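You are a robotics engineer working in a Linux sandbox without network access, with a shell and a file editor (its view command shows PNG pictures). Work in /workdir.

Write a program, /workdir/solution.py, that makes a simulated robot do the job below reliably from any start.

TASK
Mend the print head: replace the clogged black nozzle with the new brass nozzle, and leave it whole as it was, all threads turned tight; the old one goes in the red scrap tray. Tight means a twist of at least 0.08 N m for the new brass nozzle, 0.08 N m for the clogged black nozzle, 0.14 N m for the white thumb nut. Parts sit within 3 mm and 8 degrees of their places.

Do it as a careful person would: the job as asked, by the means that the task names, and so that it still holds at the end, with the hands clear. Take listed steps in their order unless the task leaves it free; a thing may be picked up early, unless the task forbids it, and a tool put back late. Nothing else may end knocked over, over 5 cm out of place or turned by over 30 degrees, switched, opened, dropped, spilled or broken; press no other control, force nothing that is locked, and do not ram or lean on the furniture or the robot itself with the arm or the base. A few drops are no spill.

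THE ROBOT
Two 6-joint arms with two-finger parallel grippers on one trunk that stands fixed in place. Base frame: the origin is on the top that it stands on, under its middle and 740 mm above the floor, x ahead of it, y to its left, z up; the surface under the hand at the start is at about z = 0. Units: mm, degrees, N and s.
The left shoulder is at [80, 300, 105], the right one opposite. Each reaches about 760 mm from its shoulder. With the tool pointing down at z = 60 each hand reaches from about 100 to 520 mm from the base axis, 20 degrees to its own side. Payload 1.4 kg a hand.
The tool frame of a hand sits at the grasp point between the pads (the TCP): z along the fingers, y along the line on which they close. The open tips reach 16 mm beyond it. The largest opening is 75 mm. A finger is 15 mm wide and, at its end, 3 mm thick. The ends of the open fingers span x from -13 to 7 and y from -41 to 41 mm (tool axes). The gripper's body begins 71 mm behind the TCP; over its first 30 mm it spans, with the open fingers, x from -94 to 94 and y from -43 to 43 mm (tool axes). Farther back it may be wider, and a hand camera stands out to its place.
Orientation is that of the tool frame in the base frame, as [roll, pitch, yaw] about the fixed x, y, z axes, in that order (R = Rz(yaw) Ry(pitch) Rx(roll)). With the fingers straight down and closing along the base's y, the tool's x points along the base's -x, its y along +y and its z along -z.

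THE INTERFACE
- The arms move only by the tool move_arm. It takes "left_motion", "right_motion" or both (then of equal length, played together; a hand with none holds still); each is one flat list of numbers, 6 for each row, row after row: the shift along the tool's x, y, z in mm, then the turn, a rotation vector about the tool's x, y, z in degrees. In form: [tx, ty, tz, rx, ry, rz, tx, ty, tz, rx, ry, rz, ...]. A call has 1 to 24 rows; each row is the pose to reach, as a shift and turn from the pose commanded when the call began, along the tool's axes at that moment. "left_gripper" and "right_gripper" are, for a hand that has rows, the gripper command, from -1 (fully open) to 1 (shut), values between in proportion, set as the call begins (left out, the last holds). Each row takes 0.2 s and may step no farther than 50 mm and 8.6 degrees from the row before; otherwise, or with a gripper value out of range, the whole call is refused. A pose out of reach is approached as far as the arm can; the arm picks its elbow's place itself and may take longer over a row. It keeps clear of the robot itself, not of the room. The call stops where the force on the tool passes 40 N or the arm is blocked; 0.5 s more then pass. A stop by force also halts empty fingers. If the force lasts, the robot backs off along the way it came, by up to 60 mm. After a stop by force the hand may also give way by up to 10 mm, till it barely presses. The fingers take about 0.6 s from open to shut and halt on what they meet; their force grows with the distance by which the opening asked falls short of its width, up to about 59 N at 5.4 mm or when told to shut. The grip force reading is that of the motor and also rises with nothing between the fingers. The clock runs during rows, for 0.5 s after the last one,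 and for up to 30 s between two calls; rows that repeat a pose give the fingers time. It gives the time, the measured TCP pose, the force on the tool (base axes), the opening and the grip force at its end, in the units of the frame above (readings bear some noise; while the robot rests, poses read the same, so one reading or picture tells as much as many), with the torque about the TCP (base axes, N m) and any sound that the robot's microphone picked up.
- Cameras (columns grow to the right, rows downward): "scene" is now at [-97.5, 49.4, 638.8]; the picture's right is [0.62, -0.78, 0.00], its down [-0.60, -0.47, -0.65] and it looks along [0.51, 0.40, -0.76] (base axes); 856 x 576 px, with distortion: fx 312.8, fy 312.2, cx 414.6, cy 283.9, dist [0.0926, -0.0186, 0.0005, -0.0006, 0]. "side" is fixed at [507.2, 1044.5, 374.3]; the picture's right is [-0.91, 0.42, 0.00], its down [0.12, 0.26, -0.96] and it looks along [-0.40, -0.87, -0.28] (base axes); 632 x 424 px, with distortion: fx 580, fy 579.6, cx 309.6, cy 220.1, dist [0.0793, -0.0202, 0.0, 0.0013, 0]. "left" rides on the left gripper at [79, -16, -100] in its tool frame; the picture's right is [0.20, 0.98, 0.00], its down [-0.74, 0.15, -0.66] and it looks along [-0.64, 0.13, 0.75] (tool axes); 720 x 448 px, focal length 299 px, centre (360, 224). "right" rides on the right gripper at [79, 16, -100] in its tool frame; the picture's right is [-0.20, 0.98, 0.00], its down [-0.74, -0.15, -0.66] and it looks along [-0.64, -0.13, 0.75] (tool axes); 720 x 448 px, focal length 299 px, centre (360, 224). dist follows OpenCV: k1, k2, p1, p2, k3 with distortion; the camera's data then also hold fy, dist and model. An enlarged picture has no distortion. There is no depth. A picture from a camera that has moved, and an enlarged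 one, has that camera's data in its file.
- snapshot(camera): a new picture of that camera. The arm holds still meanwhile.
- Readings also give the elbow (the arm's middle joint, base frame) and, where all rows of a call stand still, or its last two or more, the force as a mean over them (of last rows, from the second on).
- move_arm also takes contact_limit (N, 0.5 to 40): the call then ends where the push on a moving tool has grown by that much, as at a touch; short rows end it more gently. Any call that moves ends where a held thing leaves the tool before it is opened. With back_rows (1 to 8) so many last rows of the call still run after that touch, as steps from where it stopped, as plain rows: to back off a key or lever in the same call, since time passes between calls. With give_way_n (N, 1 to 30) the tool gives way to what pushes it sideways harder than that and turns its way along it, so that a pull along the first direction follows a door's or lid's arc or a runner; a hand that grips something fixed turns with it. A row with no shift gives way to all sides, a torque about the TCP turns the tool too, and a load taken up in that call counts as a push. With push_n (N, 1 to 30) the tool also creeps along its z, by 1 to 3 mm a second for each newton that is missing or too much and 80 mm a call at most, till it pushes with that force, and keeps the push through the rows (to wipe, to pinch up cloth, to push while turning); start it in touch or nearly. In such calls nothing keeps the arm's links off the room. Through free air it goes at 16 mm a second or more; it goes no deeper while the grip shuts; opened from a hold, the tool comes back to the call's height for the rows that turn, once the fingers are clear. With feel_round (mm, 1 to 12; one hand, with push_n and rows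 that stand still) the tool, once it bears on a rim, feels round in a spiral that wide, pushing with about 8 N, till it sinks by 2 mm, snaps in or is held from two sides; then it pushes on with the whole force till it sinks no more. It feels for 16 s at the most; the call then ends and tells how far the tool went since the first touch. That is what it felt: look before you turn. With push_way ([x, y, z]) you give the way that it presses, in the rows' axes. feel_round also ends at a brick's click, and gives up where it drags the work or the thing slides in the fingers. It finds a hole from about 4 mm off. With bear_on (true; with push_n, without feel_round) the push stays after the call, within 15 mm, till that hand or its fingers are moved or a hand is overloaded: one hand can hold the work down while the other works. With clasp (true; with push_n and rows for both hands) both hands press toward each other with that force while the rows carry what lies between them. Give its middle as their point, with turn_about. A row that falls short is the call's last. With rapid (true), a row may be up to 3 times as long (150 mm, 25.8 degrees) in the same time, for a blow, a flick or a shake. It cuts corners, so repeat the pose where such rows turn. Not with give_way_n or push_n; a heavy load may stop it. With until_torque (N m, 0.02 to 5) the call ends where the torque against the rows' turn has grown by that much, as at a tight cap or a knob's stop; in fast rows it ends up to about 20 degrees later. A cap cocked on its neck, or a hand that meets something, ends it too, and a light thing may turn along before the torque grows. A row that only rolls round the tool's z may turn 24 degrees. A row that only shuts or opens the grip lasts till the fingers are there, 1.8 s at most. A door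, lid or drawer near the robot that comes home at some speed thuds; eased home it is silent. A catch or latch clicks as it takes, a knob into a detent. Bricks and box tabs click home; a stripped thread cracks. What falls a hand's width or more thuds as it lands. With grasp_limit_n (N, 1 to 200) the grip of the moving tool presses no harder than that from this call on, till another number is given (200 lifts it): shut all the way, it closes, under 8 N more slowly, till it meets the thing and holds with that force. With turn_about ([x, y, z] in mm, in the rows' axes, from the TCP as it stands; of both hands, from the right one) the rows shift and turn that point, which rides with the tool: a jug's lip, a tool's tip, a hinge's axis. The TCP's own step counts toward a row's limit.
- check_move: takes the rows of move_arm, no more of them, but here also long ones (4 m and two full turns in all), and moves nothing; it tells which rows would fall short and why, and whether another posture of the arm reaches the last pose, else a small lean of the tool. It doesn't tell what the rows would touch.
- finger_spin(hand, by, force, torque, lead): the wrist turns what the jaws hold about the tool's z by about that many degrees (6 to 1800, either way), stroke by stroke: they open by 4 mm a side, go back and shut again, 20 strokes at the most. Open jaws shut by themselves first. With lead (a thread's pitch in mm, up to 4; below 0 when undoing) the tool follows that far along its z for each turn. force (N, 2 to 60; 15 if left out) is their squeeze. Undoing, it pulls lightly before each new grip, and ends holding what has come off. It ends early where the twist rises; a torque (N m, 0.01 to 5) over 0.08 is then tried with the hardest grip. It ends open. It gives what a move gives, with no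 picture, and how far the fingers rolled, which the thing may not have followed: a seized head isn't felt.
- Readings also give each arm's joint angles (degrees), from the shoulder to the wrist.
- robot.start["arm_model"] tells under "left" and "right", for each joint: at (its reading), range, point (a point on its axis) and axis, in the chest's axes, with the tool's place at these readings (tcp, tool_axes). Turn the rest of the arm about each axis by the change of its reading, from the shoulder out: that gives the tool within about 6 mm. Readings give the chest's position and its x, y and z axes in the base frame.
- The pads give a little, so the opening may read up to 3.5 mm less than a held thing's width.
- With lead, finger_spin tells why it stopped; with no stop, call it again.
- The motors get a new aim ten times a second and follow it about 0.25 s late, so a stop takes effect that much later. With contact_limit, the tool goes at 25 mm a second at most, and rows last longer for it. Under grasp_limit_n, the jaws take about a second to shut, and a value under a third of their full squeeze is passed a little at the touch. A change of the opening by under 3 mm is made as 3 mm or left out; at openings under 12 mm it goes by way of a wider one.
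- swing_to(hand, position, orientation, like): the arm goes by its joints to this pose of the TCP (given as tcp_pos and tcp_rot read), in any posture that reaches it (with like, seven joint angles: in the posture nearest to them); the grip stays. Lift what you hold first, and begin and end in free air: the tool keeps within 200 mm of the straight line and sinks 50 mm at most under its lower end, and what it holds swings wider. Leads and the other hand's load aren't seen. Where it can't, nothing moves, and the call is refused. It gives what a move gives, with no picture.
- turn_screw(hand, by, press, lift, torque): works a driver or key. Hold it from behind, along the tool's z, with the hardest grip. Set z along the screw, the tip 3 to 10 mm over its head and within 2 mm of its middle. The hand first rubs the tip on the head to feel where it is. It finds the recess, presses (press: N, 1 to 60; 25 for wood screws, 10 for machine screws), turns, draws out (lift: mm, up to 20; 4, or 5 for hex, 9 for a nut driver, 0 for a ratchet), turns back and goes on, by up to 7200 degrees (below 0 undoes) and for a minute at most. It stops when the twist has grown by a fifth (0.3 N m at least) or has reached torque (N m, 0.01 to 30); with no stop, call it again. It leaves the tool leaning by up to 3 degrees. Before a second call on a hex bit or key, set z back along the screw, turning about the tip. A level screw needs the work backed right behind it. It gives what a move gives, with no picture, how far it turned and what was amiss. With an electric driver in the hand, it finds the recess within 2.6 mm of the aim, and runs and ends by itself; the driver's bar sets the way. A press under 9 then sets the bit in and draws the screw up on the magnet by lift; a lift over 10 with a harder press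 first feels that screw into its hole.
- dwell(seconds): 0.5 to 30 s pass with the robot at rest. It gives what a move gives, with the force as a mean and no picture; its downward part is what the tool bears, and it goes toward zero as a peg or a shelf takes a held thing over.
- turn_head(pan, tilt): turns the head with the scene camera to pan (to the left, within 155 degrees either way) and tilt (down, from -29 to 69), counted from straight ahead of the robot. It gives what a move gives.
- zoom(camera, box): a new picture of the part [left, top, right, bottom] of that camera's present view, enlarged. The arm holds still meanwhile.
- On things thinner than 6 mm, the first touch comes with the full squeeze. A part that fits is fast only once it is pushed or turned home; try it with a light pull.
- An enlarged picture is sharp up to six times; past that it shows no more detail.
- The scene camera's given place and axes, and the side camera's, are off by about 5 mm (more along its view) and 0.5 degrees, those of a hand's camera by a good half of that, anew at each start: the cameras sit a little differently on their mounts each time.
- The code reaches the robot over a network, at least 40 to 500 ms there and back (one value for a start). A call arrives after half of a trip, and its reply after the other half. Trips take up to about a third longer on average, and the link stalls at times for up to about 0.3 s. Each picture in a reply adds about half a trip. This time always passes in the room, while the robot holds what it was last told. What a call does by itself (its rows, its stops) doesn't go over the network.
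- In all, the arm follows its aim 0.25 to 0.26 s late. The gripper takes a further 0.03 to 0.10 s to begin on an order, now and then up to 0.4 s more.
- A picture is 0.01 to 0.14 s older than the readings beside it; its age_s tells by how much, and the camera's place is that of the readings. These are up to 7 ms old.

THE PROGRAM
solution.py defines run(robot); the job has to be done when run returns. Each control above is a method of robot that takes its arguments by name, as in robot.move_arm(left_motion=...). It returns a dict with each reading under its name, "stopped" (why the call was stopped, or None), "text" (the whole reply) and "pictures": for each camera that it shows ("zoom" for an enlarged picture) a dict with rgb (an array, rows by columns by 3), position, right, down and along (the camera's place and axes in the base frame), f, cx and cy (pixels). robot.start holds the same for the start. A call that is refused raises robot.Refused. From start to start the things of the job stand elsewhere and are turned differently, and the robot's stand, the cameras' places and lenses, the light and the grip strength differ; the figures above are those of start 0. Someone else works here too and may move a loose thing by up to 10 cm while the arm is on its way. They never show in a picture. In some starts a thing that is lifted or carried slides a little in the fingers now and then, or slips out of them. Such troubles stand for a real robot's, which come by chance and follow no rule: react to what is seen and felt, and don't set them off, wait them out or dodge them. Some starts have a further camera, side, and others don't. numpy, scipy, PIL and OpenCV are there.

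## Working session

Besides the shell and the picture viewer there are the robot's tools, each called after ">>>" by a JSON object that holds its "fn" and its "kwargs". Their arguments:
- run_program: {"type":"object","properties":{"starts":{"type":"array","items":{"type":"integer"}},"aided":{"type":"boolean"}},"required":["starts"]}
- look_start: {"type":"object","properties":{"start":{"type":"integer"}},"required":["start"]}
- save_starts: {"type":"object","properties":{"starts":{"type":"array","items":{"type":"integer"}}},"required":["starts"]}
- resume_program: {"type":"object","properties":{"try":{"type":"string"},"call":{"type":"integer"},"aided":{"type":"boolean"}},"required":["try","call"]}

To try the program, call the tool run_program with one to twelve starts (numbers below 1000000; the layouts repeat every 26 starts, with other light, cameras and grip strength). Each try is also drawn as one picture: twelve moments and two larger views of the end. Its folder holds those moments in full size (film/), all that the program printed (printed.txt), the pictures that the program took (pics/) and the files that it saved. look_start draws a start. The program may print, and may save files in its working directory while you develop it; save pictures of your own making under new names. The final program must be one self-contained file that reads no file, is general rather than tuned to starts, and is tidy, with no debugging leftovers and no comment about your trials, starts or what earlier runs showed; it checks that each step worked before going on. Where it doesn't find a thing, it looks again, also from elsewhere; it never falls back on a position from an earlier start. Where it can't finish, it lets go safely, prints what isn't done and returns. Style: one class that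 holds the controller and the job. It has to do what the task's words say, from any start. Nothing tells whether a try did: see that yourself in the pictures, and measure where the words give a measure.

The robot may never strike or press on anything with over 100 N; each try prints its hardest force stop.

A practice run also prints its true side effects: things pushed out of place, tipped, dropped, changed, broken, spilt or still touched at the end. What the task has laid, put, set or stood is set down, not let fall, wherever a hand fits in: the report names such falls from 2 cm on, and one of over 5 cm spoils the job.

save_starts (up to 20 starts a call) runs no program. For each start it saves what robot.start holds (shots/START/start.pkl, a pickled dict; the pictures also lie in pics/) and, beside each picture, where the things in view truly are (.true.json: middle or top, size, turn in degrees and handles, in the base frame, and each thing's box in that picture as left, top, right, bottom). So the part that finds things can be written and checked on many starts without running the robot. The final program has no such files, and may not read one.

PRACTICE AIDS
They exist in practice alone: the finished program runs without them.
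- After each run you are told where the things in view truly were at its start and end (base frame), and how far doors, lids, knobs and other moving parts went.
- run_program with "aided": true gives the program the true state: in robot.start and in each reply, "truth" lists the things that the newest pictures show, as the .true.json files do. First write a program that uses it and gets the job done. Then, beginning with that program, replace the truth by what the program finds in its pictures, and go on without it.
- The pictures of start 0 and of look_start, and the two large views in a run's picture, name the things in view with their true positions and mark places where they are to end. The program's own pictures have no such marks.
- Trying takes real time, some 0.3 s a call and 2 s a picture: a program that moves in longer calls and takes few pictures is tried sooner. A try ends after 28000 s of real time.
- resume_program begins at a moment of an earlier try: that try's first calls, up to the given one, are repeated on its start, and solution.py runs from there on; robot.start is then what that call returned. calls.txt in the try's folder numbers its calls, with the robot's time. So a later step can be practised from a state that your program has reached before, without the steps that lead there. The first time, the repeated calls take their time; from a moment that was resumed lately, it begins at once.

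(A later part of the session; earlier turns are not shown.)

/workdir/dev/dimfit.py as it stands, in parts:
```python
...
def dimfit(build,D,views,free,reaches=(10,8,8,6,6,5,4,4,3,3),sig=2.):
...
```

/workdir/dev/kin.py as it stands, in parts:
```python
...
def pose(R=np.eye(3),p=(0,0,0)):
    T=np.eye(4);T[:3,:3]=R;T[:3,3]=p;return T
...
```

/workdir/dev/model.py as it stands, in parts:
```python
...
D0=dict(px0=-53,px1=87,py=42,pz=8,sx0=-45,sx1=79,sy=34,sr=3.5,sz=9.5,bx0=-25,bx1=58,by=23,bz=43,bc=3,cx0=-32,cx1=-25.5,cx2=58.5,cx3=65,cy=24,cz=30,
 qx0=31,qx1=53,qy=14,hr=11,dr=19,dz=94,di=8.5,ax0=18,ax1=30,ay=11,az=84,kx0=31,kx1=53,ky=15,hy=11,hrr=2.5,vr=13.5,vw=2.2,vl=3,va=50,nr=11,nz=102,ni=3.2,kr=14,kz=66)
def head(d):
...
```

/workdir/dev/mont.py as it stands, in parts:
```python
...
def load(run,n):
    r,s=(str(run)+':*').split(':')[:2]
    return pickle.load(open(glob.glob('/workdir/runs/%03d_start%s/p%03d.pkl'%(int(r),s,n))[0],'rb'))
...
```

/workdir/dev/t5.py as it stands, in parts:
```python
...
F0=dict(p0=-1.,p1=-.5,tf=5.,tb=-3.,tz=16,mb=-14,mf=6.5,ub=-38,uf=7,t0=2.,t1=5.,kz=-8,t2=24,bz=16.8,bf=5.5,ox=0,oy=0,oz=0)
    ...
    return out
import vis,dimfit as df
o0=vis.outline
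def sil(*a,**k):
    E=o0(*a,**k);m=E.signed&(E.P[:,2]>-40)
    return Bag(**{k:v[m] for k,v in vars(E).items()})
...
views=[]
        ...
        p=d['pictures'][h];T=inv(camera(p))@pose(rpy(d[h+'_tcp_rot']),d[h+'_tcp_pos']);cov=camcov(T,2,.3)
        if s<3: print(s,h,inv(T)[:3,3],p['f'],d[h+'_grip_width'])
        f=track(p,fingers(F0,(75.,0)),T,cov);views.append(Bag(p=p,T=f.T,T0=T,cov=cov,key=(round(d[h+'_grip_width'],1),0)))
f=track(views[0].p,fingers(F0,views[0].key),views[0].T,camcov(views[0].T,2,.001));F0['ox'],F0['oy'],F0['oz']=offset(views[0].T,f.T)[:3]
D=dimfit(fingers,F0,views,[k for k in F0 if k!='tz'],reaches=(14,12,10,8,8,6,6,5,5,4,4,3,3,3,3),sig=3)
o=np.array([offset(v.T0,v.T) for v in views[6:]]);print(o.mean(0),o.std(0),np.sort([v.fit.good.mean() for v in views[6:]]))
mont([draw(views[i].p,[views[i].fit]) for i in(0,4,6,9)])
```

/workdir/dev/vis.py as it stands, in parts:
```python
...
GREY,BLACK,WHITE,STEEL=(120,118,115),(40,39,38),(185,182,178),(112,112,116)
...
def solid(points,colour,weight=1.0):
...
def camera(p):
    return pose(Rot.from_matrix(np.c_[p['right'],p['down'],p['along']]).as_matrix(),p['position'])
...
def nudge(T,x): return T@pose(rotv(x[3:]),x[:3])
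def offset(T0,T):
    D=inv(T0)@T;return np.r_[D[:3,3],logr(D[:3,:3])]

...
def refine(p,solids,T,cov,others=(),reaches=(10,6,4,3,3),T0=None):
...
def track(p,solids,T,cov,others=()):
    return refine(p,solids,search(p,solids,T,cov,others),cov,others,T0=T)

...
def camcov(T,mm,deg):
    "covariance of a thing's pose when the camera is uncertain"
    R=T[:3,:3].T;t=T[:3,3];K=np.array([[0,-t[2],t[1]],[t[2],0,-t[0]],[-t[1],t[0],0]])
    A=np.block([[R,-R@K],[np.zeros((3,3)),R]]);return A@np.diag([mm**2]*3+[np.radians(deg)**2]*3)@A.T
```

View /workdir/v/a.png

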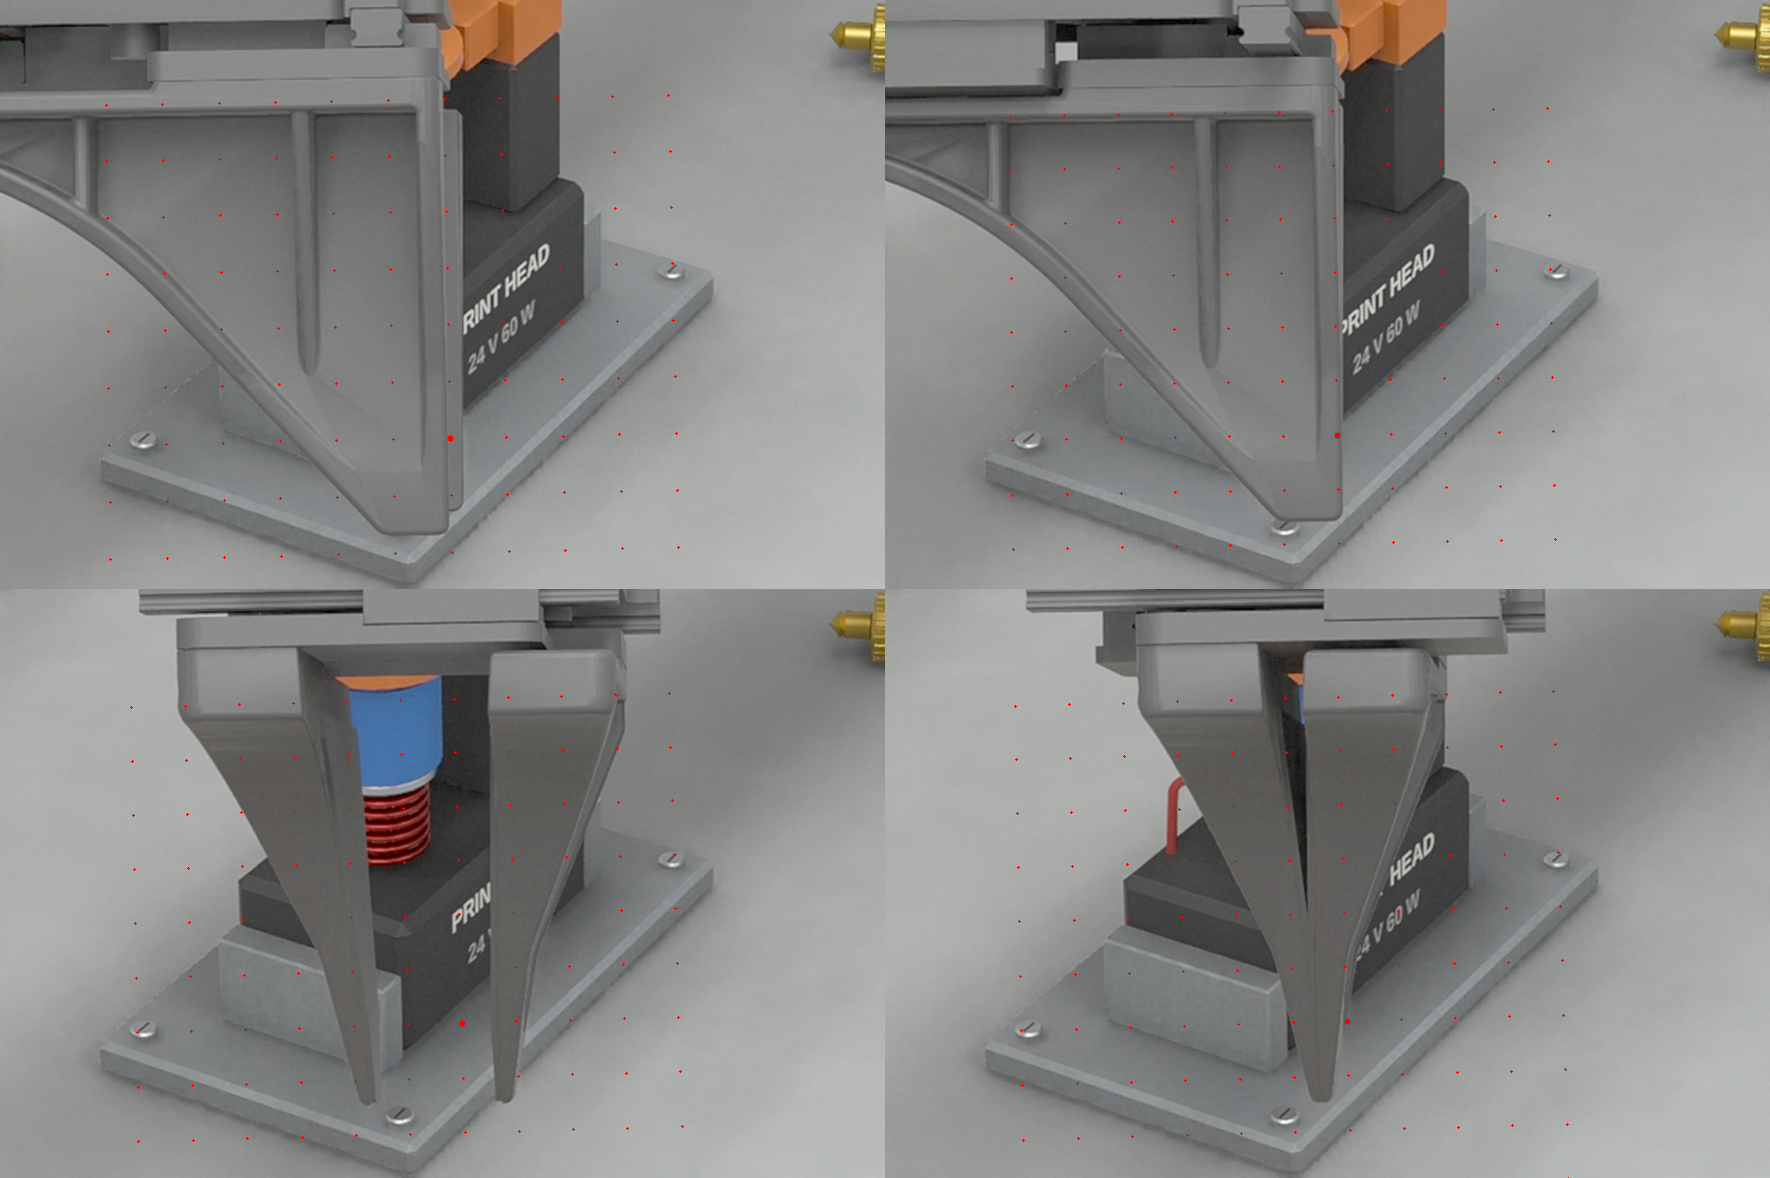

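```bash
cd /workdir; python3 - <<'E'
s=open('dev/t5.py').read()
a=s.index('F0=dict');b=s.index('import vis,')
s=s[:a]+'''F0=dict(p0=-1.,p1=-1,pf=5.5,pz=15.5,pb=-4.5,pb2=-53,i0=0.2,xf=6.5,tb=-4.5,tz=16,kb=-31,ub=-55,t0=2.3,t1=6.,kz=-12,t2=15,rr=1.5,ox=0,oy=0,oz=0)
def fingers(d,key):
    w,sh=key;d=Bag(**d);out=[];o=np.array([d.ox,d.oy,d.oz])*sh
    for s in(-1,1):
        def mk(P,wt=1): return solid([np.array([x,s*(w/2+y),z])+o for x,y,z in P],BLACK,wt)
        out.append(mk([(x,y+e,z) for x,y,z in[(d.pf,d.p0,d.pz),(d.pb,d.p0,d.pz),(d.pf,d.p1,-36),(d.pb2,d.p1,-36)] for e in(0,2)]))
        knee=[(x,y,d.kz) for x in(d.xf,d.kb) for y in(d.i0+.6,d.t1)]
        out.append(mk([(x,y,z) for x,z in((d.xf-d.rr,d.tz),(d.xf,d.tz-d.rr),(d.tb,d.tz)) for y in(d.i0,d.t0)]+knee))
        out.append(mk(knee+[(x,y,-36) for x in(d.xf,d.ub) for y in(d.i0+1.2,d.t2)]))
    return out
'''+s[b:]
s=s.replace("E.P[:,2]>-40","E.P[:,2]>-33").replace("if s<3: print","if s<0: print")
s=s.replace("D=dimfit(","""for n,w in((0,75.2),(1,0.),(2,22.)):
    p=load('8:1',n);T=inv(camera(p))@p['tcp'];cov=np.diag([4,4,4,.04,.04,.04])**2;f=track(p,fingers(F0,(w,0)),T,cov);views.append(Bag(p=p,T=f.T,T0=T,cov=cov,key=(w,0)))
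D=dimfit(""").replace("if k!='tz'","if k not in('i0',)").replace("views[6:]","views[6:-3]").replace("(0,4,6,9)","(0,4,-3,-1)")
open('dev/t5.py','w').write(s)
E
python3 dev/t5.py
```

```text
p0=-0.28(0.05) p1=1.49(0.08) pf=4.83(0.37) pz=12.97(0.33) pb=-6.03(0.33) pb2=-47.49(0.48) xf=6.38(0.29) tb=-5.77(0.39) tz=14.26(0.30) kb=-28.22(0.32) ub=-46.79(0.37) t0=2.54(0.05) t1=6.96(0.07) kz=-12.39(0.32) t2=16.59(0.14) rr=1.23(0.16) ox=3.59(0.29) oy=-1.08(0.02) oz=1.43(0.31)
seen 0.8032530666917319
[-0.03 -0.12 -0.03  0.   -0.   -0.  ] [2.46 1.53 2.54 0.   0.   0.  ] [0.59 0.6  0.68 0.72 0.73 0.73 0.77 0.78 0.79 0.82 0.82 0.82 0.83 0.84 0.84 0.85 0.85 0.85 0.85 0.86 0.87 0.87 0.87 0.87 0.87 0.87 0.88 0.88 0.88 0.88 0.88 0.88 0.89 0.89 0.9  0.9  0.9  0.9  0.9
 0.9  0.91 0.91 0.91 0.92 0.92 0.93 0.93 0.93 0.93 0.93 0.94 0.95]
```

View /workdir/v/a.png

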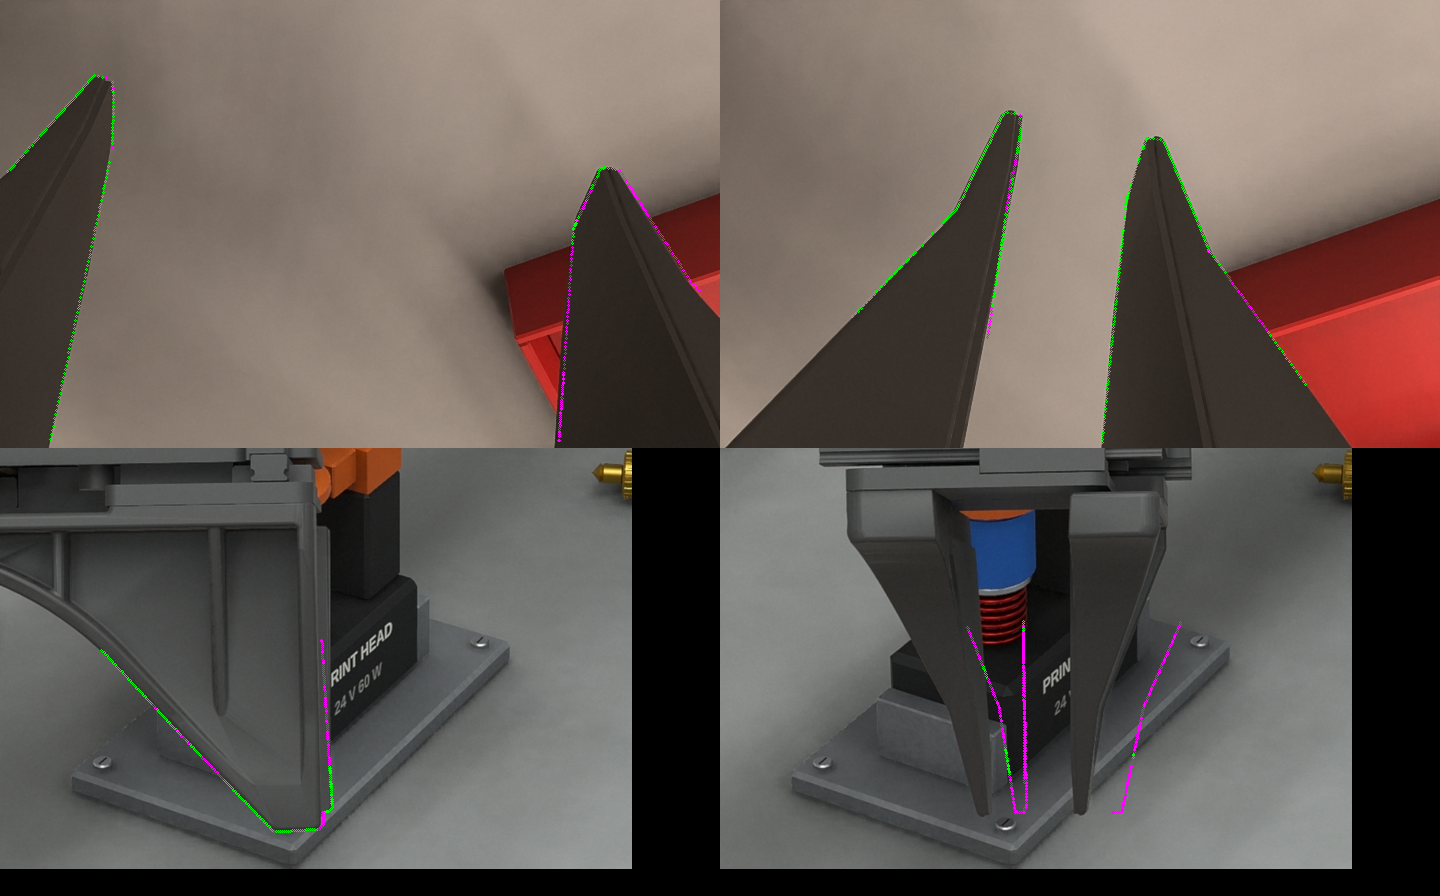

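```bash
cd /workdir; cat > dev/t7.py <<'E'
import sys,time;sys.path.insert(0,'/workdir/dev')
from model import *;from mont import *;from dimfit import *
from scipy.optimize import least_squares
np.set_printoptions(precision=2,suppress=True,linewidth=200)
D,Ts=pickle.load(open('/workdir/dev/D.pkl','rb'));F=pickle.load(open('/workdir/dev/fits.pkl','rb'))
views=[Bag(p=load(r,n),T=T,T0=T,cov=camcov(T,10,5),run=r,n=n) for (r,n,_),T in zip(F,Ts)]
D.update(sx0=-47,sx1=75,sy=34,pz=8,sz=10,px0=-54,px1=82)
D=dimfit(head,D,views,[k for k in D0 if k not in('hr','dr','nr','kr')],reaches=(8,8,6,6,5,5,4,4,3,3,3,3))
pickle.dump((D,[v.T for v in views]),open('/workdir/dev/D2.pkl','wb'))
M=head(D)
for run,W in(('6:1',pose(rpy([0,0,-135]),[299,329,0])),('6:2',pose(rpy([0,0,-45]),[307.7,-337.2,0]))):
    V=[v for v in views if v.run==run and v.n];arm=Arm(pickle.load(open('/workdir/shots/0/start.pkl','rb')),V[0].p['hand'])
    for v in V:
        v.f=refine(v.p,M,v.T,v.cov,reaches=(3,3));v.mount=inv(v.p['tcp'])@camera(v.p)
    mount=pose(Rot.from_matrix([v.mount[:3,:3] for v in V]).mean().as_matrix(),np.mean([v.mount[:3,3] for v in V],0))
    print('mount scatter',np.std([offset(mount,v.mount) for v in V],0)*[1,1,1,57,57,57], 'meas sd',np.sqrt(np.diag(np.linalg.inv(V[0].f.info)))*[1,1,1,57,57,57])
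    for v in V: v.q=arm.ik(camera(v.p)@inv(mount),v.p['q'])
    def errs(x):
        return np.array([offset(inv(arm.fk(v.q+x[:6])@nudge(mount,x[6:12]/[1,1,1,57,57,57]))@W@pose(p=[x[12],x[13],0])@pose(p=[20,0,100]),v.f.T@pose(p=[20,0,100]))*[1,1,1,57,57,57] for v in V])
    s=least_squares(lambda x:np.r_[(errs(x)/[.3,.3,.3,.2,.2,.2]).ravel(),x/np.r_[[2]*6,[2.5]*3,[.3]*3,.4,.4]],np.zeros(14))
    print(run,s.x);print(np.c_[[v.q for v in V],errs(s.x)])
E
python3 dev/t7.py
```

```text
px0=-54.41(0.16) px1=81.89(0.15) py=40.81(0.06) pz=10.03(0.17) sx0=-48.20(0.30) sx1=75.92(0.35) sy=33.87(0.23) sr=3.02(0.27) sz=10.56(0.36) bx0=-27.20(0.08) bx1=54.75(0.09) by=22.81(0.03) bz=42.41(0.11) bc=2.42(0.03) cx0=-35.27(0.10) cx1=-27.54(0.10) cx2=55.07(0.11) cx3=62.63(0.11) cy=21.80(0.06) cz=30.45(0.15) qx0=31.37(0.11) qx1=52.28(0.09) qy=16.46(0.05) dz=94.03(0.11) di=8.50(0.03) ax0=16.92(0.08) ax1=30.40(0.06) ay=12.91(0.04) az=85.79(0.20) kx0=31.10(0.05) kx1=52.89(0.05) ky=16.88(0.03) hy=11.95(0.08) hrr=2.36(0.06) vr=13.11(0.04) vw=1.74(0.04) vl=3.25(0.05) va=59.25(0.28) nz=102.24(0.09) ni=3.15(0.05) kz=66.23(0.15)
seen 0.6900991386902935
mount scatter [0.4  0.19 0.23 0.03 0.1  0.12] meas sd [0.21 0.29 0.5  0.19 0.15 0.2 ]
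6:1 [ 0.35 -0.26  0.02  0.15 -0.32 -2.25  0.85  1.65  2.26 -0.49 -0.05 -0.02 -0.17  0.19]
[[  -4.29   -1.55  100.54   81.49   89.72    0.49   -0.57   -0.33    0.26   -0.08   -0.05   -0.12]
 [  -9.97   -3.65  102.47   81.4    89.77   38.66    0.19   -0.39    0.42    0.12   -0.03    0.46]
 [ -13.09   -8.44  106.65   81.73   89.83   80.26   -0.41   -0.53   -0.1    -0.19   -0.02    0.46]
 [ -12.66  -12.12  109.65   82.12   89.8   106.04    0.21    0.36   -0.46   -0.06   -0.      0.1 ]
 [ -11.49   -5.52  104.32   81.52   89.81   53.61    0.27    0.76    0.09    0.12    0.03    0.01]
 [  -4.58   -2.03  101.03   81.19   89.7     0.25    0.72    0.4    -0.05   -0.11   -0.14   -0.45]
 [   1.08   -3.66  102.64   81.23   89.73  -38.74    0.26   -0.      0.14    0.1     0.01   -0.34]
 [   4.27   -8.85  106.98   81.63   89.67  -80.69    0.64    0.57   -0.26    0.12    0.13   -0.25]
 [   3.91  -12.17  109.82   82.     89.69 -106.41   -0.57   -0.63   -0.02   -0.18    0.16    0.03]
 [   1.54   -4.67  103.49   81.41   89.72  -44.96   -0.3     0.25   -0.39    0.17   -0.01    0.15]
 [  -4.51   -2.15  101.11   81.15   89.85   -0.95   -0.53   -0.35    0.39   -0.06   -0.07   -0.  ]]
mount scatter [0.63 0.28 0.21 0.07 0.2  0.17] meas sd [0.24 0.27 0.49 0.19 0.2  0.24]
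6:2 [ 1.2  -0.43 -1.1   1.18  2.37  0.62 -2.37 -4.34 -4.35 -0.11  0.45  0.49  0.21  0.14]
[[ -10.65    6.4    92.43   81.59   89.65    0.37    0.78   -0.34    0.28   -0.33   -0.04   -0.23]
 [  -6.12    4.26   94.51   81.49   89.61  -39.9    -0.27    0.68   -0.15    0.32    0.11    0.35]
 [  -3.51   -0.93   99.81   81.35   89.57  -82.48   -0.34    0.44    0.46    0.33    0.      0.16]
 [  -4.04   -4.03  102.78   81.37   89.54 -107.88    0.26   -0.68    0.32   -0.01   -0.     -0.36]
 [  -4.65    2.71   96.14   81.38   89.62  -54.76    0.26   -0.66   -0.23    0.2     0.16   -0.12]
 [ -10.54    6.15   92.33   81.36   89.73   -0.46    0.44   -0.87    0.22   -0.4     0.01   -0.32]
 [ -15.45    4.47   94.49   81.26   89.69   39.5     0.41   -0.13   -0.04    0.08   -0.     -0.11]
 [ -17.99   -0.48   99.44   81.32   89.71   81.95    0.2    -0.72   -0.48    0.34    0.05   -0.14]
 [ -17.83   -3.65  102.46   81.32   89.71  107.2    -0.73    0.41   -0.3     0.04   -0.16    0.29]
 [ -16.16    3.61   95.3    81.26   89.71   45.26   -0.33    1.19   -0.3     0.04    0.05    0.34]
 [ -10.9     5.92   92.69   81.35   89.68    0.51   -0.56    0.76    0.21   -0.31    0.06    0.12]]
```

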